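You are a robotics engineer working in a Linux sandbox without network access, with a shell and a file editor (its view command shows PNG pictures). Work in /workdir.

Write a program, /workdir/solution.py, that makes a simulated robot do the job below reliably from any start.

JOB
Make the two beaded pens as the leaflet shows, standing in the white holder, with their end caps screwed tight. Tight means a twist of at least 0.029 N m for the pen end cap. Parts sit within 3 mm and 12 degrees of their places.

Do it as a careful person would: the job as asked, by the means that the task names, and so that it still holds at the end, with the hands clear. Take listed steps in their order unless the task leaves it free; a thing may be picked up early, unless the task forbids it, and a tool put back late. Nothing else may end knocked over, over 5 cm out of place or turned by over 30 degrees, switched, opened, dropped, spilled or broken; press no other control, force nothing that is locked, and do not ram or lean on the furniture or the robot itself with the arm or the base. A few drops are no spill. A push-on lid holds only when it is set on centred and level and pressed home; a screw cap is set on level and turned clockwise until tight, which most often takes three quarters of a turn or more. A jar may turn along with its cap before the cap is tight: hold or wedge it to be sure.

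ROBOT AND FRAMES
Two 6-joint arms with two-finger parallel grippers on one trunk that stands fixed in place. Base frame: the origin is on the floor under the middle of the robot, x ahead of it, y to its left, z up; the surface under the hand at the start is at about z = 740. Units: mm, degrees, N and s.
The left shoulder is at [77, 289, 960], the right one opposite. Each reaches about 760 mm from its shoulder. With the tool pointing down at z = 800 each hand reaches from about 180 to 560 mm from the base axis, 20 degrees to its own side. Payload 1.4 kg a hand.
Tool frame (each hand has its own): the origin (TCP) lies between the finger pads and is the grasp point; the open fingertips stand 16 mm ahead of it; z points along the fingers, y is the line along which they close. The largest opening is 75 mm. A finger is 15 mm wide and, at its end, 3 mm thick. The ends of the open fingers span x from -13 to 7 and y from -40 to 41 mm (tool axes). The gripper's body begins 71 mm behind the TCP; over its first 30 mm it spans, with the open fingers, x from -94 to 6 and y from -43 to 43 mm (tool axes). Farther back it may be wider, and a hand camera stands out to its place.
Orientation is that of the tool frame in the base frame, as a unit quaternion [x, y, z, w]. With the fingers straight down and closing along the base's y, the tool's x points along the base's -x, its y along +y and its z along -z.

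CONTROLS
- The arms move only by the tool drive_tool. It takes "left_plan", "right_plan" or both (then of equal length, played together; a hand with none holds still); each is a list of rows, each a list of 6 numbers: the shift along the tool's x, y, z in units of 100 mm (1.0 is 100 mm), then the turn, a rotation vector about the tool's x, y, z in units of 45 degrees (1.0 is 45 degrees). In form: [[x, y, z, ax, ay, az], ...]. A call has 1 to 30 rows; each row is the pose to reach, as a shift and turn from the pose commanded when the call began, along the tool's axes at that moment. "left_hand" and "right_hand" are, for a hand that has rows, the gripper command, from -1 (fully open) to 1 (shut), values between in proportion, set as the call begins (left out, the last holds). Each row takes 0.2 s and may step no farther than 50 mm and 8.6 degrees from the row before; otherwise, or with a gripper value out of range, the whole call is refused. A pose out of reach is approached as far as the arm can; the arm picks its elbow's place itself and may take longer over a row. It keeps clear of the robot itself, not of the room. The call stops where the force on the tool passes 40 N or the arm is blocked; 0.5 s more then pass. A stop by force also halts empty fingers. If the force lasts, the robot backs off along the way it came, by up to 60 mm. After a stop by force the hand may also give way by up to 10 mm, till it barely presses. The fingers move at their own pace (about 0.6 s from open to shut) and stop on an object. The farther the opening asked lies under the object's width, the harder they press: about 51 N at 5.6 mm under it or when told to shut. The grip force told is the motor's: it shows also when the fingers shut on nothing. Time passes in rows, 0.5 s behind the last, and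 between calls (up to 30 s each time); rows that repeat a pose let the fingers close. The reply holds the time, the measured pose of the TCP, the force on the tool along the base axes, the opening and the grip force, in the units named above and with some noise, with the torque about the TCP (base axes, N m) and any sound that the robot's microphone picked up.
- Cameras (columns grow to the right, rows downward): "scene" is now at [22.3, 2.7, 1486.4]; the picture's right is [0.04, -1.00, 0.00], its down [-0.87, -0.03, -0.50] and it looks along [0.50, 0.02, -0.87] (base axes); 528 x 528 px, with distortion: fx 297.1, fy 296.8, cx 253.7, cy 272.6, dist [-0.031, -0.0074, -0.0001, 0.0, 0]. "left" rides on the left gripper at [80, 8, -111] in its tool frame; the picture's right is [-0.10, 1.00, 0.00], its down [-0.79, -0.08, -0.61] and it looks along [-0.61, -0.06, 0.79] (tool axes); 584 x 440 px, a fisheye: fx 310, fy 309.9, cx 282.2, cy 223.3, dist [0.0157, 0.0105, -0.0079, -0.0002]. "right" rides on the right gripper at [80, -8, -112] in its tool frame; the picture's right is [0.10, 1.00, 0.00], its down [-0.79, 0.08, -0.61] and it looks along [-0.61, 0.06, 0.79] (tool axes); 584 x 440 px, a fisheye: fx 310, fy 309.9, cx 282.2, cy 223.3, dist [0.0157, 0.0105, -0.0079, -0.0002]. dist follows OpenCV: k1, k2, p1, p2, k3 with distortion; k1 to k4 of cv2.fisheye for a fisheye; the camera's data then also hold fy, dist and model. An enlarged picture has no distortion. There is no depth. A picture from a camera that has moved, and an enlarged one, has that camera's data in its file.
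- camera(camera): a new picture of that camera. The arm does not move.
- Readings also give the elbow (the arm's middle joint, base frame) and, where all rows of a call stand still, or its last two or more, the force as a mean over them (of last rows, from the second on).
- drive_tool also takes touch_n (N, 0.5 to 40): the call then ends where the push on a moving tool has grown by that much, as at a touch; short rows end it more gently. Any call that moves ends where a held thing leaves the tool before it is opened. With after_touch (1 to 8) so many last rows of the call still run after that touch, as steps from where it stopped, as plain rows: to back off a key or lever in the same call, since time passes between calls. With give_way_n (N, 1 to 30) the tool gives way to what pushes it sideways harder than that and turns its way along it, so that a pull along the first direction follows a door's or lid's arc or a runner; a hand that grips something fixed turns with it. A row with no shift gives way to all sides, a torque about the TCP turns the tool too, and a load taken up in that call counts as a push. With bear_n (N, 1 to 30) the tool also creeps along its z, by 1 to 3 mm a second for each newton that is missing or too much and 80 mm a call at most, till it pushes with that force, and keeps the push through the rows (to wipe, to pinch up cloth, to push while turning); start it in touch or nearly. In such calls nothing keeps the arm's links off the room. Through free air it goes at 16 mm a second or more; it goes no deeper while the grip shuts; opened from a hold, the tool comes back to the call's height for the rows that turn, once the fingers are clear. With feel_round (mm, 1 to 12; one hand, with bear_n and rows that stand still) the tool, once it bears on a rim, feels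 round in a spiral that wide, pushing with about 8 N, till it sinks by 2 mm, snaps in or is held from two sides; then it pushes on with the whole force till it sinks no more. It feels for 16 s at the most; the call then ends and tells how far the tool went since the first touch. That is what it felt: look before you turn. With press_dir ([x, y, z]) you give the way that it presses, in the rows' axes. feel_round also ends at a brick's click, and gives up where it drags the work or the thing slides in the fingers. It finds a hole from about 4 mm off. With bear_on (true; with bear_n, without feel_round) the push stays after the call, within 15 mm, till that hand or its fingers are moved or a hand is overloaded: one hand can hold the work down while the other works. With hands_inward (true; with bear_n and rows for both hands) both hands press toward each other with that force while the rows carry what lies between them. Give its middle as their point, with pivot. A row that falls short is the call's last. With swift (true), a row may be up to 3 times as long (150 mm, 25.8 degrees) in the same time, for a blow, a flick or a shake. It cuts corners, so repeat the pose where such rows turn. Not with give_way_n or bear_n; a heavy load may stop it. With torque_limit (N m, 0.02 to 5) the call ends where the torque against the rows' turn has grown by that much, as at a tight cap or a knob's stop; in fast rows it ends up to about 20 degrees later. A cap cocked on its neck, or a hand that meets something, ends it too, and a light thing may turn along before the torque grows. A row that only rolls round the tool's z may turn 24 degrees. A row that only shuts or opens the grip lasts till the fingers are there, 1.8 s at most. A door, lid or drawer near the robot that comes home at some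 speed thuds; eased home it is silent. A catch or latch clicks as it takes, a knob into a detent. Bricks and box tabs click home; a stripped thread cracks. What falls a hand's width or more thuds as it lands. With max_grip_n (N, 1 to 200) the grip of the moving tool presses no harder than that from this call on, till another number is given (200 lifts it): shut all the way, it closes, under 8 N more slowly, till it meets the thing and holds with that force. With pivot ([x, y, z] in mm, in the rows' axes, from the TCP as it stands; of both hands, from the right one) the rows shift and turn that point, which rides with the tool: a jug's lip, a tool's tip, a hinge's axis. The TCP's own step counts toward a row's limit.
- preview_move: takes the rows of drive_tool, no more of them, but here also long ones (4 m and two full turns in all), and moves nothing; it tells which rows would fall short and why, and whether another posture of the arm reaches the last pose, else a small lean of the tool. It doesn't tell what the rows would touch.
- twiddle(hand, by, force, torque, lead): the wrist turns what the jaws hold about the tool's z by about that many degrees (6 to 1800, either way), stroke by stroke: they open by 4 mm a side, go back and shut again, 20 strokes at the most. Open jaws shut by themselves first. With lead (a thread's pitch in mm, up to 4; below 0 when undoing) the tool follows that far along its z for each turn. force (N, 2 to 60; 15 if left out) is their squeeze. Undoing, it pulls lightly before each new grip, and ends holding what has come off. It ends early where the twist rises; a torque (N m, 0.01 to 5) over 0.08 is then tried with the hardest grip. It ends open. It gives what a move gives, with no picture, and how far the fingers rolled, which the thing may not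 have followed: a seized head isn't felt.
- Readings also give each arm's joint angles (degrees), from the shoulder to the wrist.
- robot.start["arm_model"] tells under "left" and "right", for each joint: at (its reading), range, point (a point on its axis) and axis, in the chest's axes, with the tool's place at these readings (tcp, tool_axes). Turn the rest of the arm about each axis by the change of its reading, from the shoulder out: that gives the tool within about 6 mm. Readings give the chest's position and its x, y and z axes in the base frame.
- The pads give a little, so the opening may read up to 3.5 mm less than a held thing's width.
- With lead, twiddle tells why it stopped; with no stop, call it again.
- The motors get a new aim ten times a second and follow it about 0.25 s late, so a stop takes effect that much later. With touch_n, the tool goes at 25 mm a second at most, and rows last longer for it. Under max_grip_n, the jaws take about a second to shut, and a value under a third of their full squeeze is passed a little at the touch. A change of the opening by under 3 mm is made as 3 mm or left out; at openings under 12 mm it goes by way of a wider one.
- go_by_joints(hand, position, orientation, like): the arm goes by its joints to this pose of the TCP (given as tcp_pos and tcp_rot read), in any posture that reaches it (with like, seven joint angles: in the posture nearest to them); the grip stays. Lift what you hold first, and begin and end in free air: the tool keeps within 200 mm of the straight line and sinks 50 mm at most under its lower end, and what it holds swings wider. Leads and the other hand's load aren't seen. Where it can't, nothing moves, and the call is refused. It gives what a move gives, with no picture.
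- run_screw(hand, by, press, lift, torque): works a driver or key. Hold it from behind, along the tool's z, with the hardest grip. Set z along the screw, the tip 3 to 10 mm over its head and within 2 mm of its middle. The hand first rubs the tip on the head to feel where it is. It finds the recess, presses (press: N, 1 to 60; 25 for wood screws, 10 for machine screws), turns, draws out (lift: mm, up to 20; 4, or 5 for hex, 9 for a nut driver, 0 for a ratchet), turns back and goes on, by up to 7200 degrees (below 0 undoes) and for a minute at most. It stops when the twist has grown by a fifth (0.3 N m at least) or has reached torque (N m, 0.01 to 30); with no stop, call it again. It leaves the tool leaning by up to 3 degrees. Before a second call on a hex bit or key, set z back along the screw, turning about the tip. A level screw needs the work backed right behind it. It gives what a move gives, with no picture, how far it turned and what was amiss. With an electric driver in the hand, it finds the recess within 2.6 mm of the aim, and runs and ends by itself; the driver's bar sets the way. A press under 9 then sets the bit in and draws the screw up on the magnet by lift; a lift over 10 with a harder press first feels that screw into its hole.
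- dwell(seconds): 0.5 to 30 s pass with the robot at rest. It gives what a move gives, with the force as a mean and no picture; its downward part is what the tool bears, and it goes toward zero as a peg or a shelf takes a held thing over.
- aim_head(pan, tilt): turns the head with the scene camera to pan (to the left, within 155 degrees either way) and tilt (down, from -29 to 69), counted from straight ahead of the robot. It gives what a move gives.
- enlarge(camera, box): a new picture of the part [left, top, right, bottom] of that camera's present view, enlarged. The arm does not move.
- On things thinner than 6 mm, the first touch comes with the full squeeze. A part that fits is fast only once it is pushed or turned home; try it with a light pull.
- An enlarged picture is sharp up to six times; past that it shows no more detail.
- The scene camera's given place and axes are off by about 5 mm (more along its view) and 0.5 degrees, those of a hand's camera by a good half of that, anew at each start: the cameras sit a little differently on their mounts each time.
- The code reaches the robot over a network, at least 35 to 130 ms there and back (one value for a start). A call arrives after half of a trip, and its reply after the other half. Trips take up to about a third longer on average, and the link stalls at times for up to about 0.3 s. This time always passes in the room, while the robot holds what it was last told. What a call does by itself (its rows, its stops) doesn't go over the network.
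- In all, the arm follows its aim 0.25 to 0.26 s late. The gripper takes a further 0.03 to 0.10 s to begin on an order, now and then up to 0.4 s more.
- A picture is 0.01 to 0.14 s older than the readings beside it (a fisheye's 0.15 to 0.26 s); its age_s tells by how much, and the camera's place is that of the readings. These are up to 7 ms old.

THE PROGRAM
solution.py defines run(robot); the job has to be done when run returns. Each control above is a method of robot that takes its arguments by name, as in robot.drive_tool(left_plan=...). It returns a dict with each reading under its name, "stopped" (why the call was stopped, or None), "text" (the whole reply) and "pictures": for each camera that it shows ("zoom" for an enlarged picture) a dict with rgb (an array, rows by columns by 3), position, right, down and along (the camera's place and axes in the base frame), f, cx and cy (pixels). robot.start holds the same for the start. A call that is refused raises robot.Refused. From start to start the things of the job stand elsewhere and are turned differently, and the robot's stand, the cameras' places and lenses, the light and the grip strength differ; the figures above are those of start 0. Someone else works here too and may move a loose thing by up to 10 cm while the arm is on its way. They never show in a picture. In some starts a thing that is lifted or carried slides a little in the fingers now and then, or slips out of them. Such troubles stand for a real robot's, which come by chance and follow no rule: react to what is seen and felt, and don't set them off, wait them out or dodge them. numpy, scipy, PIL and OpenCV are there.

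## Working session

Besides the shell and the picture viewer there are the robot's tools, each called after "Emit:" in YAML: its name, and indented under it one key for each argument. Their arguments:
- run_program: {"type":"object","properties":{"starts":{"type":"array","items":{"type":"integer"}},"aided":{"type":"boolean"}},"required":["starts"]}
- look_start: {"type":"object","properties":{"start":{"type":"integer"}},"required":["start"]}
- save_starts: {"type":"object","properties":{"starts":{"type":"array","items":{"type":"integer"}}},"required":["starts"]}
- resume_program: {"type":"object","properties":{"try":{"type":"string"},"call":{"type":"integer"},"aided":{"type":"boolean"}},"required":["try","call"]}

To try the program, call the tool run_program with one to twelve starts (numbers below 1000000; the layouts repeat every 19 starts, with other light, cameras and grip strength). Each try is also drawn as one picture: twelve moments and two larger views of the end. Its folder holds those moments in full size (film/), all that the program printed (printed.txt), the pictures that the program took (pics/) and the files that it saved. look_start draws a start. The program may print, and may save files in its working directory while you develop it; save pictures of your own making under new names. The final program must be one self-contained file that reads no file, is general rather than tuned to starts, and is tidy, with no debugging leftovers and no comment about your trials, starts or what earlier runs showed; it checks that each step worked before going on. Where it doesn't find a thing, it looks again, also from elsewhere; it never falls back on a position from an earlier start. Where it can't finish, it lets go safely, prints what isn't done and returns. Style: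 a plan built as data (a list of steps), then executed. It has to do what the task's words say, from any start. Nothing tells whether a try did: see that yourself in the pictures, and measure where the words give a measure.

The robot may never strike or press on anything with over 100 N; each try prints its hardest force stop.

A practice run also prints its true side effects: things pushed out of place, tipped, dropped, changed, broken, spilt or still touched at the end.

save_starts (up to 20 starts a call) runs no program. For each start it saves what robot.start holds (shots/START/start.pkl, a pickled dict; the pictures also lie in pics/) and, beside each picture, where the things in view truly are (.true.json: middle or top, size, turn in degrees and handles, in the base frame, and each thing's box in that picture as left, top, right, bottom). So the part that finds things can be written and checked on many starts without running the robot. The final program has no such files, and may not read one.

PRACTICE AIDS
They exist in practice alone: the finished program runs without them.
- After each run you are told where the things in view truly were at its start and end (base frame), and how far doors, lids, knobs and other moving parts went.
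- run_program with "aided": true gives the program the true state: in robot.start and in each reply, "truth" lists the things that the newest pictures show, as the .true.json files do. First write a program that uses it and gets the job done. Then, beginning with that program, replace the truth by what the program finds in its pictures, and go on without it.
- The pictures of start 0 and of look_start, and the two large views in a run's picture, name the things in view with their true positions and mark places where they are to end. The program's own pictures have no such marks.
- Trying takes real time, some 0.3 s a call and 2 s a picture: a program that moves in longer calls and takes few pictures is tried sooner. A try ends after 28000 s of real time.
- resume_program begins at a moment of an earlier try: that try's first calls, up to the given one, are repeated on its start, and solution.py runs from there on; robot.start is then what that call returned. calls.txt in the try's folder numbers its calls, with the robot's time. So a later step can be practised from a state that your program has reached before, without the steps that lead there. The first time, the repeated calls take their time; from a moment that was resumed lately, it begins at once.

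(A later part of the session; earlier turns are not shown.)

```bash
cd /workdir; wc -l src/*.py; cat src/p8_skills.py
```

```text
  138 src/p1_geometry.py
  114 src/p2_models.py
  199 src/p3_vision.py
  258 src/p4_belief.py
  221 src/p5_motion.py
  265 src/p6_postures.py
  146 src/p7_search.py
  541 src/p8_skills.py
   50 src/p9_plan.py
 1932 total


# ---------------------------------------------------------------- skills

class Finder(Rig):
    """Looking for things."""

    def __init__(self, robot):
        super().__init__(robot)
        for name in FURNITURE:
            self.world.put(name, None, frame(), ON_TABLE, SHAPES[name])
        for name in SEATS:
            self.world.seat(name)

    def along(self, name, *heights):
        return [self.world.point(name, height * UP) for height in heights]

    def park(self, hand):
        if np.linalg.norm(self.world.point(hand) - parked(hand)[:3, 3]) > 30:
            self.travel(hand, parked(hand))

    def look(self, camera, names, points=None, margin=10.0, least=FOUND):
        """Take a picture and fit these things in it. Tells for each whether it was found."""
        view = self.picture(camera, points, margin)
        return [self.world.fit(view, name, least) for name in names]

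    def see(self, camera, names, points=None, margin=10.0):
        """Look, where the last of the things has to be found; if it isn't, look again more widely."""
        if not self.look(camera, names, points, margin)[-1]:
            self.world.doubt(names[-1])
            if not self.look(camera, names, points, margin + 10)[-1]:
                raise Trouble("the %s is not where it was" % names[-1])

    def find(self, name, view, known):
        """Search a view of the table for a piece of furniture and check it in a closer one."""
        world, before = self.world, self.world.pose(name)
        poses = sweep(view, world.pose("scene camera"), marks(world, name), near=before[:3, 3] if known else None)
        for pose in [before] * known + poses:
            if (known or name == "holder") and pose[:3, 0] @ before[:3, 0] < 0:
                pose = pose @ frame(rot=turn(z=180))
            world.put(name, None, pose, (12, 12, 0.02, 0.02, 0.02, 4))
            if self.look("scene", [name], [world.point(name, 20 * UP)], 120, least=0.5)[0]:
                world.loosen(name, (4, 4, 0, 0, 0, 1))
                return True
        world.put(name, None, before, ON_TABLE)
        return False

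    def find_furniture(self):
        world, missing, known = self.world, FURNITURE, "backdrop" in self.world.things
        for hand in SHOULDERS:
            self.park(hand)
        for pan, tilt in ((0, 58), (25, 50), (-25, 50)):
            self.robot.aim_head(pan=pan, tilt=tilt)
            self.picture("scene")
            view = self.picture("scene", [(*corner, TABLE) for corner in itertools.product(*WORK_AREA)], 0)
            missing = [name for name in missing if not self.find(name, view, known)]
            if not missing:
                break
        if not known:
            if missing:
                raise Trouble("the %s is not to be found" % missing[0])
            pose, solids = backdrop(world)
            world.put("backdrop", None, pose, np.zeros(6), solids)

    def survey(self, hand, *names):
        """Look at furniture from near by, which also shows how the arm's readings are off."""
        world = self.world
        self.park(OTHER[hand])
        for name in names:
            self.travel(hand, vantage(world, hand, [world.point(name, 20 * UP)], 250, 60, subject=list(world.things)))
            self.see(hand, [hand, name])

    def inspect(self, name):
        """Tells whether a pen or a part is where it is believed to be, looking from up to two sides."""
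        world, parent = self.world, self.world.things[name].parent
        hand, points = nearer_hand(world.point(name)), [solid.middle for solid in world.bodies([name], None)]
        self.park(OTHER[hand])
        for aside in (-30, 30):
            self.travel(hand, vantage(world, hand, points, 200, 25 if points[0][2] > TABLE + 60 else 45,
                                      [bearing(hand, points[0]) + aside], subject=[name, parent]))
            self.look(hand, [hand] + [other for other in world.lineage(name) if other in FURNITURE])
            if self.look(hand, [parent] * (parent in PENS_AT_REST) + [name], points, 50, least=0.58)[-1]:
                return True
        return False

    def examine(self, name, place):
        """Look at a place from several sides. Tells whether the loose thing is there, and learns how it lies."""
        world, hand = self.world, nearer_hand(place[:3, 3])
        guesses, evidence = first_guesses(name, place, 30), 0
        self.park(OTHER[hand])
        for count, (aside, slope) in enumerate(((0, 65), (-55, 40), (55, 40), (0, 35))):
            middle = guesses[0][1][:3, 3]
            self.travel(hand, vantage(world, hand, [middle], 170 if name in PARTS else 230, slope,
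                                      [bearing(hand, middle) + aside]))
            self.look(hand, [hand, min(FURNITURE, key=lambda other: np.linalg.norm(world.point(other) - middle))])
            view = self.picture(hand, [middle], 28 if name in PARTS else 110)
            guesses = refined(world, view, name, guesses)[:14]
            score, pose, _ = guesses[0]
            if score < 0.04 + 0.13 * count:
                return False
            if name.endswith("round"):
                evidence += bore_evidence(world, view, pose[:3, 3])
                pose = frame(pose[:3, 3], aligning(UP, bore_axis(evidence)))
        world.put(name, None, pose @ frame(-bulk(name)), (2, 2, 2, *[0.5 if name.endswith("round") else 2.5] * 3))
        return True

    def retrieve(self, name):
        """Search for a pen or a part that has fallen or been moved: from the head, then from a hand."""
        world = self.world
        last = np.r_[world.point(name, bulk(name))[:2], TABLE + 15]
        hand = nearer_hand(last)
        for camera, value in (("scene", 130), (hand, 0), ("scene", 400), (hand, -50), (hand, 50)):
            self.park(OTHER[hand])
            if camera == "scene":
                self.park(hand)
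                view = self.picture(camera, [last], value)
            else:
                self.travel(hand, vantage(world, hand, [last], 260, 65, [bearing(hand, last) + value]))
                view = self.picture(hand)
            places = [(*refined(world, view, name, first_guesses(name, place, 90))[0][:2], place)
                      for place in itertools.islice(loose_places(world, view, name), 10)]
            for score, pose, place in sorted(places, key=lambda found: -found[0])[:2]:
                if score > 0.05 and self.examine(name, frame(pose[:3, 3], place[:3, :3])):
                    return
        raise Trouble("the %s is not to be found" % name)


class Maker(Finder):
    """The steps of the job."""

    def __init__(self, robot):
        super().__init__(robot)
        self.holes = {}    # for each pen, the mouth of its hole in the holder's axes
        self.put = None    # the orientation in which the thing in hand is to be brought
        self.taken = None  # the pose in which the hand took it

    def hole(self, name):
        """The mouth of the hole for this pen, in the holder's axes: the pink pen stands to the left."""
        if not self.holes:
            holes = [np.array([x, 0, HOLDER_TOP]) for x in HOLES]
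            self.holes = dict(zip(PENS_AT_REST, sorted(holes, key=lambda hole: -self.world.point("holder", hole)[1])))
        return self.holes[name]

    def land(self, name, base):
        """Enter a pen as standing in the holder, or a part as resting on what its pen bears so far."""
        world = self.world
        if base == "holder":
            return world.put(name, base, frame((*self.hole(name)[:2], HOLE_FLOOR)), IN_HOLE)
        height = CAP_SEAT if name in CAPS else BARREL_TOP + sum(PARTS[n].height for n in world.borne(base))
        spin = heading((inverse(world.pose(base)) @ world.pose(name))[:2, 0])
        world.put(name, base, frame(height * UP, turn(z=spin)), (0.4, 0.4, 0.4, 2, 2, 15))

    def close_in(self, hand, name, spot, rot, margin):
        """Bring the open fingers round a spot, given in a thing's axes, checking by eye."""
        world = self.world
        self.move(hand, backed(tool_at(world.point(name, spot), rot), 3), step=12)
        for within in np.outer(np.linspace(1, 2, 6), (1.8, 1.2, 2.0)):
            self.creep(hand, world.point(hand, GRASP), world.point(name, spot), rot, 0.7 * within, tries=3)
            self.see(hand, [name], [world.point(name, spot)], margin)
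            if (np.abs((world.point(name, spot) - world.point(hand, GRASP)) @ rot) < within).all():
                return
        raise Trouble("the fingers don't come round the " + name)

    def seize(self, hand, name, width, force):
        """Shut the fingers on something of about this width."""
        if not max(EMPTY, width - 3) < self.grip(hand, 0, force) < width + 1.5:
            self.grip(hand, width + 12)
            raise Trouble("the fingers missed the " + name)

    def set_down(self, hand, name, tool):
        """Lower a held thing to a tool pose, or to its height where that can't be reached, and let go."""
        world = self.world
        with contextlib.suppress(Trouble):
            self.move(hand, shifted(world.pose(hand), 25 * UP), step=5)
            self.travel(hand, shifted(tool, 30 * UP))
        if not self.slipped(name):
            down = shifted(self.aim[hand], (tool[2, 3] - 3 - world.point(hand)[2]) * UP)
            self.play(hand, through([self.aim[hand], down], 4, 5) + [down], touch_n=6)
            self.grip(hand, world.opening[hand] + 12)
        world.lose(name, world.point(name, bulk(name)))
        self.move(hand, backed(world.pose(hand), 45), step=12)

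    def upright(self, hand, name, foot):
        """The tool pose at which the held thing stands on a point, as upright as the arm's joints allow."""
        held = inverse(self.world.pose(hand)) @ self.world.pose(name)
        axis = self.put @ held[:3, 2]
        rots = [aligning(axis, axis + share * (UP - axis)) @ self.put for share in np.linspace(1, 0, 6)]
        tools = [frame(foot - rot @ held[:3, 3], rot) for rot in rots]
        return max(tools, key=lambda tool: min(0, joint_margin(self.world, hand, [tool])))

    def lean(self, name):
        return np.degrees(np.arccos(min(1, self.world.pose(name)[2, 2])))

    # ------------------------------------------------------------ pens

    def take_pen(self, name):
        world = self.world
        if world.lost(name):
            self.retrieve(name)
        hand, hold, grasp, self.put = pen_grasp(world, name, world.point("holder", self.hole(name)))
        self.park(OTHER[hand])
        self.grip(hand, 22)
        self.travel(hand, backed(world.pose(name) @ grasp, 44))
        self.see(hand, [hand, world.things[name].parent or name])
        self.see(hand, [name], self.along(name, 20, 140), 30)
        self.close_in(hand, name, carry(grasp, GRASP), (world.pose(name) @ grasp)[:3, :3], 55)
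        self.seize(hand, name, ROD_WIDTH, 200)
        self.taken = world.pose(hand)
        world.pinch(name, hand, hold)
        self.move(hand, shifted(world.pose(hand), 35 * UP), step=12)
        self.see(hand, [name], self.along(name, 40, 140))

    def pass_on(self, name, hold, width):
        """The other hand takes over a held pen at this height on it."""
        world, giver = self.world, self.world.things[name].parent
        hand = OTHER[giver]
        tool = relay_grasp(world, hand, name, hold)
        self.grip(hand, width + 18)
        self.travel(hand, backed(tool, 45))
        self.see(hand, [hand, name])
        self.close_in(hand, name, hold * UP, tool[:3, :3], 55)
        self.seize(hand, name, width, 200)
        world.pinch(name, hand, hold)
        self.grip(giver, world.opening[giver] + 18)
        self.move(giver, backed(world.pose(giver), 45))

    def hang(self, name):
        """Turn a held pen upright in free air. If it has swung or slid in the fingers, pass it over and back."""
        world = self.world
        for _ in range(5):
            hand = world.things[name].parent
            self.park(OTHER[hand])
            self.travel(hand, at_meeting(hand, 70))
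            if grip_on(world, name)[0] < BARREL_TOP:
                self.pass_on(name, 120, ROD_WIDTH)
                continue
            world.shake(name, 1.5, 3)
            if not self.look("scene", [name], self.along(name, 0, 120), 30, least=0.6)[0]:
                trace_swing(world, self.picture("scene", [MEETING], 150), name)
                self.see("scene", [name], self.along(name, 0, ROD_TOP), 30)
            hold, tilt = grip_on(world, name)
            if hold < ROD_TOP - 10 and 55 < tilt < 96:
                return hand
            self.move(hand, at_meeting(hand, np.clip(tilt, 35, 80)))
            self.pass_on(name, np.clip(hold - 85, 22, 40), BARREL_WIDTH)
        raise Trouble("the %s does not stay put in the fingers" % name)

    def stand_pen(self, name):
        world = self.world
        if world.things[name].parent == "holder":
            return
        if world.things[name].parent not in SHOULDERS:
            self.take_pen(name)
        hand = self.hang(name)
        watcher, yaw = OTHER[hand], heading(self.put[:, 2])

        def span(*heights):
            return [world.point("holder", self.hole(name)) + z * UP for z in heights]

        self.travel(hand, self.upright(hand, name, span(20)[0]))
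        self.travel(watcher, vantage(world, watcher, span(0, 40, 80), 260, 25, (yaw - 80, yaw + 80), subject=["holder"]))
        world.shake(name, 1.5, 2)
        self.see(watcher, ["holder"])
        self.look(hand, [name])
        for height in (10, 5, 5, 5, 5, 5, 5, 5):
            self.see(watcher, ["holder", name], span(-10, 130))
            self.look(hand, [name], self.along(name, 40, 140))
            tip = world.point(name) - span(0)[0]
            if self.lean(name) > 2.5 or tip[2] > 13:
                self.move(hand, self.upright(hand, name, span(height)[0]), step=4)
            elif np.linalg.norm(tip[:2]) > 1.6:
                self.creep(hand, world.point(name), span(height)[0], np.eye(3), (1, 1, 3), tries=3)
            else:
                break
        if not self.creep(hand, world.point(name), span(-23)[0], np.eye(3), (2.5, 2.5, 3.5), step=9, tries=7):
            raise Trouble("the %s does not go into its hole" % name)
        self.grip(hand, 30)
        self.land(name, "holder")
        self.move(hand, backed(world.pose(hand), 45))
        self.see(watcher, ["holder", name], span(-10, 130))

    # ------------------------------------------------------------ beads and caps

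    def pick(self, hand, name, grasp, width):
        """Shut the fingers on a part, with the tool at this pose in the part's axes."""
        world = self.world
        self.park(OTHER[hand])
        self.grip(hand, width + 12)
        self.travel(hand, shifted(backed(world.pose(name) @ grasp, 35), 10 * UP))
        self.see(hand, [hand, world.things[name].parent or name])
        self.close_in(hand, name, carry(grasp, GRASP), (world.pose(name) @ grasp)[:3, :3], 30)
        self.seize(hand, name, width, 15)
        self.look(hand, [name], self.along(name, PARTS[name].hold), 20)
        self.taken = world.pose(hand)

    def reposition(self, name, top):
        """Move a loose part that lies awkwardly to a free place, and see how it lies there."""
        world = self.world
        hand, tool, width = rescue_grasp(world, name)
        place = free_place(world, hand, name, tool, top)
        self.pick(hand, name, inverse(world.pose(name)) @ tool, width)
        world.put(name, hand, inverse(world.pose(hand)) @ world.pose(name), NUDGE)
        self.set_down(hand, name, place)
        if not self.examine(name, frame(world.point(name, bulk(name)) * [1, 1, 0] + (TABLE + 7) * UP)):
            self.retrieve(name)

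    def take_part(self, name, pen_name):
        world, part = self.world, PARTS[name]
        top, loose = world.point(pen_name, ROD_TOP * UP), world.lost(name)
        if loose:
            self.retrieve(name)
            if not takeable(world, name, top):
                self.reposition(name, top)
        hand, grasp, self.put = part_grasp(world, name, top)
        self.pick(hand, name, grasp, part.across(grasp))
        world.pinch(name, hand, part.hold, part.faces)
        if loose and part.faces:
            world.loosen(name, (0.7, 0.7, 0.7, 4, 4, 4))
        self.move(hand, shifted(world.pose(hand), 25 * UP), step=5)
        self.look(hand, [name], self.along(name, part.hold), 20)

    def foot(self, name, pen_name):
        """Where a part's foot is from the rod's top."""
        return self.world.point(name) - self.world.point(pen_name, ROD_TOP * UP)

    def lift(self, pen_name):
        """How far a pen is raised from the floor of its hole."""
        return self.world.point(pen_name)[2] - self.world.point("holder", HOLE_FLOOR * UP)[2]

    def entered(self, name, pen_name):
        """Tells whether the rod's top is inside a part. A cap then clings to the thread and lifts the pen along."""
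        foot = self.foot(name, pen_name)
        if name in CAPS:
            return (foot[2] < -3.3 or self.lift(pen_name) > 5) and np.linalg.norm(foot[:2]) < 4.5
        return foot[2] < -2 and np.linalg.norm(foot[:2]) < 2.5

    def watch(self, name, pen_name, low=-20, high=20):
        """Look with both hands' cameras at a held part and at the rod or, where that is hidden, its top bead."""
        world, hand = self.world, self.world.things[name].parent
        span, marks = self.along(pen_name, ROD_TOP + low, ROD_TOP + high), [pen_name] + world.borne(pen_name)[-1:]
        for margin in (10, 25, 45):
            views = [self.picture(camera, span, margin) for camera in (OTHER[hand], hand)]
            if name in CAPS:
                world.fit(views[0], marks[-1])
            seen = np.array([(any(world.fit(view, mark) for mark in marks), world.fit(view, name)) for view in views])
            if not seen[0, 1]:
                world.fit(views[0], hand)
            if seen[0, 0] and seen[:, 1].any():
                return
            world.doubt(pen_name)
            world.doubt(name)
        raise Trouble("the %s is not to be seen at the rod" % name)

    def bring(self, name, pen_name):
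        """Bring a part over the rod's top, with the other hand's camera watching from the side."""
        world = self.world
        if world.things[name].parent not in SHOULDERS:
            self.take_part(name, pen_name)
        hand, yaw = world.things[name].parent, heading(self.put[:, 2])
        span = self.along(pen_name, *ROD_TOP + np.array([-40, -20, 0, 10]))
        self.travel(hand, self.upright(hand, name, span[2] + 16 * UP))
        self.travel(OTHER[hand], vantage(world, OTHER[hand], span, 225, 10, (yaw - 128, yaw + 128),
                                         (self.upright(hand, name, span[2]), world.opening[hand]),
                                         [pen_name, *world.borne(pen_name)]))
        world.loosen(pen_name, (0, 0, 0, 0.5, 0.5, 0))
        world.shake(name, 1.2, 1.5)
        self.watch(name, pen_name, -110, 30)
        return hand

    def guide(self, hand, name, pen_name, foot, within, **options):
        """Creep till a part's foot is at this place from the rod's top."""
        goal = self.world.point(pen_name, ROD_TOP * UP) + foot
        self.creep(hand, self.world.point(name), goal, np.eye(3), within, **options)

    def lower(self, hand, name, pen_name, foot, within, tries):
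        """Guide a part down until its foot is at this place or lower."""
        for _ in range(tries):
            if self.foot(name, pen_name)[2] > foot[2] + within[2]:
                self.guide(hand, name, pen_name, foot, within, tries=1, step=10)

    def enter(self, hand, name, pen_name):
        """Lower a part round the rod's top; where it catches on it, lift it and try a little aside."""
        world = self.world

        def seen_on(low=-20, high=20):
            if name in CAPS:
                world.loosen(pen_name, (0, 0, 4.5, 0, 0, 0))
            self.watch(name, pen_name, low, high)
            return self.entered(name, pen_name)

        for aside in [(0, 0)] * 2 + [0.8 * turn(z=yaw)[:2, 0] for yaw in range(0, 720, 144)]:
            for _ in range(3):
                if self.lean(name) > 4:
                    self.move(hand, self.upright(hand, name, world.point(pen_name, ROD_TOP * UP) + 8 * UP), step=3)
                self.guide(hand, name, pen_name, np.r_[aside, 4.5], (0.7, 0.7, 2.5))
                if seen_on():
                    return
                if (np.abs(self.foot(name, pen_name) - np.r_[aside, 4]) < (0.9, 0.9, 4)).all():
                    break
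            above = self.aim[hand][:3, 3]
            for _ in range(2):
                self.lower(hand, name, pen_name, np.r_[aside, -5.5], (1.3, 1.3, 2), 2)
                world.loosen(pen_name, SWAY)
                if seen_on(-35, 15):
                    return
                if self.foot(name, pen_name)[2] > -1:
                    break
            self.nudge(hand, above + 2 * UP - self.aim[hand][:3, 3])
            world.loosen(pen_name, SWAY)
            world.shake(name, 1, 3)
            if seen_on():
                return
        raise Trouble("the %s does not go over the rod" % name)

    def release(self, name, pen_name):
        """Let go of a part on the rod; a pen that it has lifted sinks back."""
        hand = self.world.things[name].parent
        self.grip(hand, self.world.opening[hand] + 19)
        self.land(name, pen_name)
        if self.lift(pen_name) > 2:
            self.land(pen_name, "holder")
        self.world.loosen(pen_name, SWAY)

    def thread(self, name, pen_name):
        """Put a bead on the rod, or the cap on its thread."""
        if self.world.things[name].parent == pen_name:
            return
        hand = self.bring(name, pen_name)
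        self.enter(hand, name, pen_name)
        depth, within = (6, 1.6) if name in CAPS else (14, 3)
        self.lower(hand, name, pen_name, -(depth + self.lift(pen_name)) * UP, (2, 2, within), 3)
        if name not in CAPS and self.foot(name, pen_name)[2] > -depth / 3:
            raise Trouble("the %s does not slide down the rod" % name)
        self.release(name, pen_name)
        if "thud" in self.reply["text"]:
            raise Trouble("the %s fell beside the rod" % name)
        self.move(hand, backed(self.world.pose(hand), 50))
        self.see(OTHER[hand], [pen_name, name], self.along(pen_name, 60, 160))

    def tighten(self, name, pen_name):
        """One hand holds the barrel; the other turns the cap stroke by stroke until it resists."""
        world, hold = self.world, CAP_HOLD - CAP_SEAT
        self.thread(name, pen_name)
        holder, rot, tilt, first, last = screwing_postures(world, pen_name, name)
        hand = OTHER[holder]

        def miss():
            return world.point(name, hold * UP) - world.point(hand, GRASP)

        def swing(to, lead, **options):
            """Turn the hand about the cap, with its command shifted by lead. Tells if it got through."""
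            start = to + wrap(heading(self.world.pose(hand)[:3, 2]) - to)
            poses = [shifted(world.reading_for(hand, tool_at(world.point(name, hold * UP), stance(yaw, tilt))), lead)
                     for yaw in np.linspace(start, to, int(abs(to - start) / 7) + 2)[1:]]
            return self.play(hand, through([self.aim[hand], *poses], 45, 8) + poses[-1:] * 2, **options)

        self.park(hand)
        self.grip(holder, 26)
        self.travel(holder, backed(tool_at(world.point(pen_name, BARREL_HOLD * UP), rot), 45))
        self.see(holder, [holder, "holder", pen_name])
        self.close_in(holder, pen_name, BARREL_HOLD * UP, rot, 65)
        self.seize(holder, pen_name, BARREL_WIDTH, 200)
        world.loosen(pen_name, (0, 0, 0, 1, 1, 0))
        self.grip(hand, STROKE_OPENING)
        self.travel(hand, backed(tool_at(world.point(name, (hold + 12) * UP), stance(first, tilt)), 22))
        self.see(hand, [hand, pen_name, name], self.along(pen_name, 60, 165))
        self.close_in(hand, name, hold * UP, stance(first, tilt), 25)
        forth = back = self.aim[hand][:3, 3] - world.read_pose[hand][:3, 3]
        swing(last, forth)
        forth = forth + miss()
        turned, stops = 0, 0
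        while stops < 3:
            if turned > 2600:
                raise Trouble("the %s does not come tight" % name)
            world.loosen(pen_name, (0, 0, 0, 0.5, 0.5, 0))
            swing(first, back)
            back = back + 0.7 * miss()
            self.see(hand, [name], self.along(name, -25, 12))
            self.creep(hand, world.point(hand, GRASP), world.point(name, hold * UP), stance(first, tilt), (2, 1.3, 2), tries=4)
            self.seize(hand, name, 12, 200)
            through_it = swing(last, forth - 2 * UP, torque_limit=0.08 if turned < 1700 else 0.05)
            stops = 0 if through_it else stops + 1
            turned += max(10, wrap(first - heading(world.pose(hand)[:3, 2])))
            self.grip(hand, STROKE_OPENING)
        self.move(hand, backed(shifted(world.pose(hand), 10 * UP), 22))
        self.grip(holder, 26)
        self.move(holder, backed(world.pose(holder), 45))
        world.loosen(pen_name, (0, 0, 0, 1, 1, 0))
        self.see(hand, [pen_name, name], self.along(pen_name, 100, 165))

    # ------------------------------------------------------------ getting clear

    def disengage(self):
        """Ease off, let go of what stands, and draw both hands out of the work."""
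        world = self.world
        for hand in SHOULDERS:
            self.play(hand, through([self.aim[hand], world.read_pose[hand]], 10, 5))
            self.aim[hand] = world.read_pose[hand]
        for hand in sorted(SHOULDERS, key=lambda hand: -world.point(hand)[2]):
            if world.borne(hand):
                self.play(hand, through([self.aim[hand], shifted(self.aim[hand], 40 * UP)], 6, 5))
            elif Room(world, hand).clearance([world.pose(hand)], world.opening[hand]) < 15:
                self.grip(hand, max(world.opening[hand], 26))
                self.play(hand, through([self.aim[hand], backed(self.aim[hand], 45)], 12, 5))

    def suppose_fall(self, name, base):
        """A thing has left the fingers: it fell on its base or its old place if it was over one, else it is lost."""
        world, foot = self.world, self.world.point(name)
        for enter in (lambda: self.land(name, base), lambda: world.seat(name)):
            enter()
            if np.linalg.norm((world.point(name) - foot)[:2]) < 10:
                return world.doubt(name)
        world.lose(name, foot)

    def recover(self, name=None, base="holder", *_):
        """After a trouble with a thing that is to go on a base: get clear, and see where everything is now."""
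        world, movable = self.world, name in SEATS
        world.setbacks += [world.pose(hand) for hand in SHOULDERS]
        if movable and world.things[name].parent in SHOULDERS:
            if self.slipped(name):
                self.suppose_fall(name, base)
            elif name in CAPS and self.entered(name, base):
                self.release(name, base)
        self.disengage()
        self.find_furniture()
        if movable and world.things[name].parent not in SHOULDERS:
            if not (world.things[name].parent and self.inspect(name)):
                world.lose(name, world.point(name))

    def withdraw(self):
        for hand in SHOULDERS:
            self.park(hand)

    def give_up(self):
        """Set down what a hand still holds, if possible where it was taken, and withdraw."""
        world = self.world
        self.disengage()
        for hand in SHOULDERS:
            for name in world.borne(hand):
                self.set_down(hand, name, self.taken)
        self.withdraw()
```

```bash
cd /workdir; cat src/p4_belief.py; cat dev/hook.py; cat dev/fake_extra.py
```

```text
# ---------------------------------------------------------------- where everything is

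SHOULDERS = {"left": np.array([60.0, 300.0]), "right": np.array([60.0, -300.0])}
OTHER = {"left": "right", "right": "left"}
JOINTS = [0, 1, 3, 4, 5, 6]  # the entries of the joint readings that belong to real joints
PLAY = np.array([1.2, 1.2, 1.2, 0.6, 0.6, 0.6])  # of a tool's pose, beyond its joints' zero errors
ON_TABLE = (6, 6, 0.02, 0.02, 0.02, 2)
ON_PIN = (0.25, 0.25, 0.1, 0.5, 0.5, 2)
ON_REST = (0.2, 0.5, 1.5, 0.4, 0.2, 0.01)
IN_HOLE = (0.2, 0.2, 0.3, 0.8, 0.8, 0.01)
SWAY = (0, 0, 0, 1.2, 1.2, 0)  # of a pen in its hole, when it is touched
NUDGE = (0.9, 0.9, 0.9, 0.3, 0.3, 0.3)
FOUND = 0.42  # the share of its outline by which a thing counts as seen


def joint_angles(hand, pose):
    """The six joint angles for a tool pose, or None where it is out of reach."""
    side = 1 if hand == "left" else -1
    wrist = carry(pose, (-44, 0, -166.3))
    reach = wrist[:2] - SHOULDERS[hand]
    m = turn(z=-heading(reach)) @ pose[:3, :3] @ stance(0, 0).T
    pitch, lean, roll = np.arctan2(m[0, 2], m[2, 2]), np.arcsin(-m[1, 2]), np.arctan2(m[1, 0], m[1, 1])
    out, up = np.hypot(*reach) + 74 * np.sin(pitch) - 20, wrist[2] + 74 * np.cos(pitch) - 960
    upper, fore = 264.0, np.hypot(245, 60)
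    cosine = (out ** 2 + up ** 2 - upper ** 2 - fore ** 2) / (2 * upper * fore)
    if abs(cosine) > 1:
        return None
    bend = np.arccos(cosine)
    shoulder = np.arctan2(out, up) - np.arctan2(fore * np.sin(bend), upper + fore * cosine)
    elbow = bend + np.arctan2(60, 245)
    angles = np.degrees([shoulder, elbow, np.pi + pitch - shoulder - elbow, np.pi / 2 + side * lean, side * roll])
    return np.r_[-side * heading(reach), angles]


@dataclass
class Thing:
    parent: str | None
    seat: np.ndarray  # its pose in its parent's axes, before correction
    solids: list


class World:
    """A Kalman filter over the poses of things and cameras and over the arms' errors."""

    def __init__(self, start):
        self.state, self.cov, self.slots = np.zeros(0), np.zeros((0, 0)), {}
        self.things, self.read_pose, self.axes, self.opening = {}, {}, {}, {}
        self.arm_model = start["arm_model"]
        self.chest = np.array(start["chest position"])
        self.rng = np.random.default_rng(0)
        self.setbacks = []  # tool poses in which the step at hand has gone wrong
        for hand in SHOULDERS:
            self.reset(hand + " joints", (1.2, 1.0, 1.0, 2.0, 2.2, 5.0), (0, -0.8, 1.0, 0, 0, 0))
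            self.reset(hand, PLAY)
        self.take_readings(start)
        for camera in ("scene", "left", "right"):
            pose = View(camera, start["pictures"][camera]).read_pose
            if camera == "scene":
                self.put("scene camera", None, pose, (4, 4, 7, 0.45, 0.45, 0.45), [])
            else:
                mount = inverse(self.read_pose[camera]) @ pose
                self.put(camera + " camera", camera, mount, (2.5, 2.5, 4, 0.3, 0.3, 0.3), [])

    def reset(self, key, sigma, mean=0.0):
        if key not in self.slots:
            self.slots[key] = len(self.state) + np.arange(6)
            self.state, self.cov = np.r_[self.state, np.zeros(6)], np.pad(self.cov, (0, 6))
        self.loosen(key, sigma, keep=0)
        self.state[self.slots[key]] = mean

    def loosen(self, key, sigma, keep=1.0):
        """Admit that this pose may have changed by about sigma."""
        slot = self.slots[key]
        self.state[slot] *= keep
        self.cov[slot] *= keep
        self.cov[:, slot] *= keep
        self.cov[slot, slot] += np.square(sigma)

    def put(self, name, parent, seat, sigma, solids=None):
        self.things[name] = Thing(parent, seat, self.things[name].solids if solids is None else solids)
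        self.reset(name, sigma)

    def lose(self, name, point):
        """Until it is found again, a thing is kept out of the way, on the floor under the point where it was."""
        self.put(name, None, frame(point * [1, 1, 0]), np.zeros(6))

    def lost(self, name):
        return self.point(name)[2] < TABLE / 2

    def pinch(self, name, hand, height, faces=0):
        """The fingers have shut on a thing at this height, which centres it and sets it square to the pads."""
        held = inverse(self.pose(hand)) @ self.pose(name)
        middle, axis = carry(held, height * UP) * [1, 0, 1], unit(held[:3, 2] * [1, 0, 1])
        square = np.c_[np.cross([0, 1, 0], axis), [0, 1, 0], axis]
        rot = max((square @ turn(z=spin) for spin in range(0, 360, 90 if faces == 2 else 360)),
                  key=lambda option: option[:, 1] @ held[:3, 1])
        self.put(name, hand, frame(middle - height * axis, rot), np.zeros(6))
        self.shake(name, 0.7, 2)
        self.loosen(name, (0, 0.35, 0, 0.7, 0, 0.7))

    def shake(self, name, shift, angle):
        """Admit that a held thing may have slid and turned between the pads."""
        slot, tool = self.slots[name], inverse(self.pose(name)) @ self.pose(self.things[name].parent)
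        x, y, z = tool[:3, :3].T
        ways = np.array([np.r_[shift * x, 0, 0, 0], np.r_[shift * z, 0, 0, 0],
                         angle * np.r_[np.radians(np.cross(carry(tool, GRASP), y)), y]])
        self.cov[np.ix_(slot, slot)] += ways.T @ ways

    def doubt(self, name):
        """Admit that a thing is not quite where it was believed to be."""
        if self.things[name].parent in SHOULDERS:
            self.shake(name, 3, 7)
        elif name in FURNITURE:
            self.loosen(name, (2, 2, 0, 0, 0, 1))
        elif self.things[name].parent == "holder":
            self.loosen(name, (0.3, 0.3, 0.3, 1, 1, 0))
        elif self.things[name].parent in PENS_AT_REST:
            self.loosen(name, (0, 0, 0.5, 0, 0, 30))
            self.doubt(self.things[name].parent)
        else:
            self.loosen(name, (2, 2, 2, 1, 1, 1))

    def take_readings(self, reply):
        for hand in SHOULDERS:
            rot = Rotation.from_quat(reply[hand + "_tcp_rot"]).as_matrix()
            self.take_pose(hand, frame(reply[hand + "_tcp_pos"], rot))
            self.opening[hand] = reply[hand + "_gripper_width"]
            self.axes[hand] = self.joint_axes(hand, np.take(reply[hand + "_joint angles"], JOINTS))

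    def take_pose(self, hand, pose):
        if hand in self.read_pose:
            step = untwist(inverse(self.read_pose[hand]) @ pose)
            keep = np.exp(-np.linalg.norm(step[:3]) / 80 - np.linalg.norm(step[3:]) / 30)
            self.loosen(hand, PLAY * np.sqrt(1 - keep ** 2), keep)
        self.read_pose[hand] = pose

    def joint_axes(self, hand, angles):
        """A point and the direction of each joint's axis at these readings."""
        model, link, axes = self.arm_model[hand], np.eye(4), []
        for k, angle in zip(JOINTS, angles):
            point, axis = self.chest + model["point"][k], unit(np.array(model["axis"][k]))
            axes.append((carry(link, point), link[:3, :3] @ axis))
            link = link @ swivel(point, axis * (angle - model["at"][k]))
        return axes

    def actual(self, hand, read_pose, axes, state):
        """Where the tool truly is at a reading, with the joints' axes as they lie then."""
        pose = read_pose @ twist(state[self.slots[hand]])
        for (point, axis), error in list(zip(axes, state[self.slots[hand + " joints"]]))[::-1]:
            pose = swivel(point, axis * error) @ pose
        return pose

    def reading_for(self, hand, target):
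        """What the arm will read when its tool is truly at the target."""
        pose = target @ inverse(self.pose(hand)) @ self.read_pose[hand]
        for _ in range(3):
            angles = joint_angles(hand, pose)
            if angles is not None:
                pose = target @ inverse(self.actual(hand, pose, self.joint_axes(hand, angles), self.state)) @ pose
        return pose

    def pose(self, name, state=None):
        state = self.state if state is None else state
        if name in SHOULDERS:
            return self.actual(name, self.read_pose[name], self.axes[name], state)
        thing = self.things[name]
        pose = self.pose(thing.parent, state) @ thing.seat if thing.parent else thing.seat
        return pose @ twist(state[self.slots[name]])

    def point(self, name, local=(0, 0, 0)):
        return carry(self.pose(name), local)

    def borne(self, name):
        """The things that a hand holds or a pen bears, from the lowest up."""
        return sorted((other for other, thing in self.things.items() if thing.parent == name and thing.solids),
                      key=lambda other: self.things[other].seat[2, 3])

    def lineage(self, name):
        if name in SHOULDERS:
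            return [name, name + " joints"]
        return [name] + self.lineage(self.things[name].parent) if name else []

    def relation(self, camera, name, state):
        """A thing's pose in a camera's axes, and how that changes with the state."""
        def relative(values):
            return inverse(self.pose(camera, values)) @ self.pose(name, values)

        pose, gain = relative(state), np.zeros((6, len(state)))
        back = inverse(pose)
        for key in set(self.lineage(camera)) ^ set(self.lineage(name)):
            for k in self.slots[key]:
                nudged = state.copy()
                nudged[k] += 0.01
                change = back @ relative(nudged)
                gain[:, k] = np.r_[change[:3, 3], np.degrees([change[2, 1], change[0, 2], change[1, 0]])] / 0.01
        return pose, gain

    def solids(self, name):
        return fingers(self.opening[name], "black") if name in SHOULDERS else self.things[name].solids

    def bodies(self, names, base):
        """The solids of these things, in the axes of another or of the room."""
        back = inverse(self.pose(base)) if base else np.eye(4)
        return [solid.placed(place) for name in names for place in [back @ self.pose(name)]
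                for solid in self.solids(name)]

    def fit(self, view, name, least=FOUND):
        """Find a thing in a view near where it is expected, and learn from it. Tells if it is there.

        The boards and the rest are fitted together with what they bear, and so is a pen that isn't found by itself.
        """
        camera, everything = view.camera + " camera", [*self.things, *SHOULDERS]
        whole = [other for other in self.things if name in self.lineage(other)]
        pose, gain = self.relation(camera, name, self.state)
        wide = 1.5 * gain @ self.cov @ gain.T + np.diag(np.square(NUDGE))

        def match(names, painted=True):
            screens = self.bodies([other for other in everything if other not in names], camera)
            return register(view, pose, wide, self.bodies(names, name), screens, self.rng, painted)

        delta, info, found = match(whole if name in (*BOARDS, "rest") else [name])
        if found < least and name in PENS_AT_REST and len(whole) > 1:
            delta, info, found = match(whole)
        if found < 0.7 and name in PARTS:  # shade may hide a paint
            plain = match([name], painted=False)
            if plain[2] > max(0.7, found + 0.15):
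                delta, info, found = plain
        if found < max(least, FOUND + min(delta @ np.linalg.solve(wide, delta) / 30, 0.4)):
            return False  # the farther from where it was expected, the better it has to match
        evidence = (pose @ twist(delta), info, np.linalg.solve(wide, delta))
        state, cov, surprise = self.weigh(camera, name, *evidence)
        if surprise > 25:
            for key in set(self.lineage(camera)) ^ set(self.lineage(name)):
                if key in SHOULDERS or key == name:
                    self.loosen(key, NUDGE)
            state, cov, _ = self.weigh(camera, name, *evidence)
        self.state, self.cov = state, cov
        return True

    def weigh(self, camera, name, seen, info, pull):
        """The state and covariance after seeing a thing at a pose, and how unlikely that was."""
        state = self.state
        for _ in range(3):
            pose, gain = self.relation(camera, name, state)
            spread = self.cov @ gain.T
            cov = gain @ spread
            miss = untwist(inverse(seen) @ pose) + gain @ (self.state - state)
            step = np.linalg.solve(np.eye(6) + info @ cov, pull - info @ miss)
            state = self.state + spread @ step
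        miss = miss + cov @ step
        left = self.cov - spread @ np.linalg.solve(np.eye(6) + info @ cov, info) @ spread.T
        return state, (left + left.T) / 2, step @ cov @ step + miss @ info @ miss

    def seat(self, name):
        """Enter a pen as lying on the rest, or a part as standing on its pin."""
        self.put(name, *SEATS[name], ON_PIN if name in PARTS else ON_REST, SHAPES[name])


# ================================================================ DEV ONLY
import pickle, time, traceback
np.set_printoptions(precision=2, suppress=True, linewidth=200)
LOGF = open('log.txt', 'w'); REC = []; LAST = []; STATE = dict(n=0, t=0)
def say(*a): print('%3d %6.1f' % (STATE['n'], STATE['t']), *a, file=LOGF, flush=True)
class Recorder:
    def __init__(s, robot): s.r = robot; s.start = robot.start; s.Refused = robot.Refused; s.keep('start', {}, robot.start)
    def keep(s, name, kw, r):
        q = {k: v for k, v in r.items() if k != 'pictures'}
        q['pictures'] = {c: {a: b for a, b in p.items() if a != 'rgb'} for c, p in (r.get('pictures') or {}).items()}
        REC.append((name, kw, q)); STATE['t'] = r.get('time_s', STATE['t'])
    def __getattr__(s, name):
        def call(**kw):
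            r = getattr(s.r, name)(**kw); STATE['n'] += 1; s.keep(name, kw, r); return r
        return call
_reg = register
def register(*a, **k):
    r = _reg(*a, **k); k = len(a) > 6 and not a[6]
    if k: say('      plain %.2f against %.2f' % (r[2], LAST[2]))
    if not k or r[2] > max(0.7, LAST[2] + 0.15): LAST[:] = r
    return r
def overlay(W, v, names):
    im = (v.rgb * 255).astype(np.uint8).copy(); cam = v.camera + ' camera'; every = [*W.things, *SHOULDERS]
    for n in [m for m in every if any(k == m or (k in FURNITURE and k in W.lineage(m)) for k in names)]:
        pose = inverse(W.pose(cam)) @ W.pose(n); o = Outline(v, pose, W.solids(n), W.bodies([m for m in every if m != n], cam))
        for q in v.pixels(carry(pose, o.points)):
            cv2.circle(im, tuple(int(round(a * 16)) for a in q), 12, (255, 0, 0) if 'pink' not in n and 'orange' not in n else (0, 255, 0), -1, cv2.LINE_AA, 4)
    return im
def versus(W, name):
    T = REC[-1][2].get('truth') if REC else None
    if T and name in W.things and W.things[name].parent in SHOULDERS:
        c = W.point(name, (PARTS[name].height / 2 if name in PARTS else 76) * UP); t = min(T, key=lambda t: np.linalg.norm(t['centre'] - W.point(W.things[name].parent, GRASP)) + 500 * (('able pen' in t['name']) != (name not in PARTS)))
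        say('      held', name, 'true-belief', (t['centre'] - c).round(1), 'tilt true', t['tilt'], 'belief %.0f' % np.degrees(np.arccos(W.pose(name)[2, 2])))
_fit = World.fit
def fit(W, v, name, *a, **k):
    ok = _fit(W, v, name, *a, **k); say('   fit', v.camera, name, 'OK' if ok else 'FAIL', '%.2f' % LAST[2], LAST[0])
    versus(W, name)
    v.names = getattr(v, 'names', []) + [name]
    if STATE.get('draw', True): cv2.imwrite('ov_%03d.jpg' % STATE['n'], overlay(W, v, v.names)[:, :, ::-1], [cv2.IMWRITE_JPEG_QUALITY, 88])
    return ok
World.fit = fit
_play = Rig.play
def play(s, hand, poses, **k):
    ok = _play(s, hand, poses, **k); r = s.reply; e = untwist(inverse(poses[-1]) @ s.world.read_pose[hand])
    say('play', hand, len(poses), {a: round(b, 2) if isinstance(b, float) else b for a, b in k.items()} or '', 'at', s.world.point(hand).round(1), 'err', s.world.read_pose[hand][:3, 3] - poses[-1][:3, 3], '%.1f' % np.linalg.norm(e[3:]),
        'F', r[hand + '_wrist_force'], 'w', r[hand + '_gripper_width'], r[hand + '_grip_force'], r['stopped'] or '', ' | '.join(l for l in r['text'].split('\n') if l and not any(l.startswith(x) for x in ('left_', 'right_', 'left j', 'right j', 'time_s', 'chest', 'head', 'truth')))[:260])
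    return ok
Rig.play = play
def _traced(name):
    f = getattr(Maker, name)
    def g(s, *a, **k):
        say('==', name, *[x for x in a if isinstance(x, str)]); r = f(s, *a, **k); return r
    setattr(Maker, name, g)
for _n in [*vars(Maker), *vars(Finder)]:
    if callable(getattr(Maker, _n)) and _n not in ('close_in', 'look', 'see', 'along', 'hole', 'upright', 'lean', 'watch', 'guide', 'foot', 'lift', 'entered', '__init__'): _traced(_n)
_watch=Maker.watch
def watch(s,*a,**k):
    r=_watch(s,*a,**k); say('WATCHED',s.foot(*a[:2]),'lean %.1f'%s.lean(a[0]),'lift %.1f'%s.lift(a[1])); return r
Maker.watch=watch
def from_truth(T):
    out = {}; caps = sorted([x for x in T if x['name'] == 'pen end cap'], key=lambda x: x['centre'][1])
    for n, c, y in (('right board', caps[0], 30), ('left board', caps[1], -30)):
        R = turn(z=c['yaw']); out[n] = frame((*(c['centre'] - R @ [0, y, 0])[:2], 740), R)
    P = [x for x in T if x['name'] == 'beadable pen']; R = turn(z=P[0]['yaw'])
    out['rest'] = frame((*(np.mean([p['centre'] for p in P], 0) - R @ [3, 0, 0])[:2], 740), R)
    H = [x for x in T if x['name'] == 'pen holder'][0]; out['holder'] = frame((*H['centre'][:2], 740), turn(z=H['yaw']))
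    return out
def checkpoint(m, tag):
    pickle.dump({k: v for k, v in vars(m).items() if k not in ('robot', 'reply', 'lenses')} | {'lenses': {h: {a: b for a, b in vars(v).items() if a not in ('rgb', 'hsv', 'maps')} for h, v in m.lenses.items()}} | {'world': {k: v for k, v in vars(m.world).items() if k != 'things'}, 'things': {n: (t.parent, t.seat) for n, t in m.world.things.items()}}, open('ck_%03d.pkl' % STATE['n'], 'wb')); say('CHECKPOINT', tag)
def restore(robot, data):
    m = Maker.__new__(Maker); d = pickle.loads(data); W = World.__new__(World); W.setbacks = []; vars(W).update(d.pop('world'))
    S = dict({n: p.solids for n, p in PARTS.items()}, **{'left board': BOARD, 'right board': BOARD, 'rest': REST, 'holder': HOLDER, 'pink pen': pen('pink'), 'teal pen': pen('teal')})
    W.things = {n: Thing(p, s, S.get(n, [])) for n, (p, s) in d.pop('things').items()}
    for h, v in list(d['lenses'].items()): d['lenses'][h] = View.__new__(View); vars(d['lenses'][h]).update(v)
    if 'backdrop' in W.things: W.things['backdrop'].solids = backdrop(W)[1]
    vars(m).update(d); m.world, m.robot, m.reply = W, robot, robot.start; return m
def run(robot):
    try: main(Recorder(robot))
    except Exception: say(traceback.format_exc()); print(traceback.format_exc()[-600:])
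    pickle.dump(REC, open('rec.pkl', 'wb'))
def tell(tag):
    T=[r for r in REC if r[2].get('truth')][-1][2]['truth']
    say('TRUTH',tag,*['%s %s yaw %s tilt %s z %s |'%(t['name'][-6:],t['centre'][:2],t['yaw'],t['tilt'],t['foot_top_z'][0]) for t in T if t['name'] in('pen end cap','beadable pen','pen holder') and (t['centre'][2]>800 or t['name']=='pen holder')])
def resync(m):
    m.world.take_readings(m.robot.start if 'left_tcp_pos' in m.robot.start else m.robot.dwell(seconds=0.5))
    if not hasattr(m,'aim'): m.aim=dict(m.world.read_pose)
_co=carry_out
def carry_out(m,step,tr):
    r=_co(m,step,tr); checkpoint(m,' '.join(step)); return r
_T=Trouble.__init__
def _ti(s,*a): say('TROUBLE',*a); _T(s,*a)
Trouble.__init__=_ti
_rf=refined
def refined(W,v,name,g):
    r=_rf(W,v,name,g); say('   refined',v.camera,name,len(g),'%.2f'%r[0][0],r[0][1][:3,3],'axis',r[0][1][:3,2])
    if v.camera!='scene' and v.lens is None:
        old=W.things[name]; W.things[name]=Thing(None,r[0][1]@frame(-bulk(name)),old.solids); cv2.imwrite('ov_%03d.jpg'%STATE['n'],overlay(W,v,[name])[:,:,::-1]); W.things[name]=old
    return r
def _ff(s):
    for n,p in from_truth(s.robot.start['truth']).items(): s.world.put(n,None,p,ON_TABLE)
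    for h in SHOULDERS: s.park(h)
    p,so=backdrop(s.world); s.world.put('backdrop',None,p,np.zeros(6),so)
Maker.find_furniture=_ff
_dt=Fake.drive_tool
def dt(s,**k):
    r=_dt(s,**k); r['stopped']=None
    if 'torque_limit' in k:
        s.st=getattr(s,'st',0)+1
        if s.st%4!=1: r['stopped']='torque'; s.cmd={}
    return r
Fake.drive_tool=dt
checkpoint=lambda *a:None
_pl=Rig.play
def pl(s,h,poses,**k):
    m=[jm(h,p) for p in poses]; i=int(np.argmin(m))
    if m[i]<0:
        st=[f.name for f in traceback.extract_stack() if f.name in vars(Maker) or f.name in vars(Rig)]
        a=joint_angles(h,poses[i]); print('   LIMIT',h,'%.0f'%m[i],'%d/%d'%(i,len(m)),st,None if a is None else a.round(0))
    return _pl(s,h,poses,**k)
Rig.play=pl
Rig.picture=lambda *a,**k:None
World.fit=lambda *a,**k:True
```

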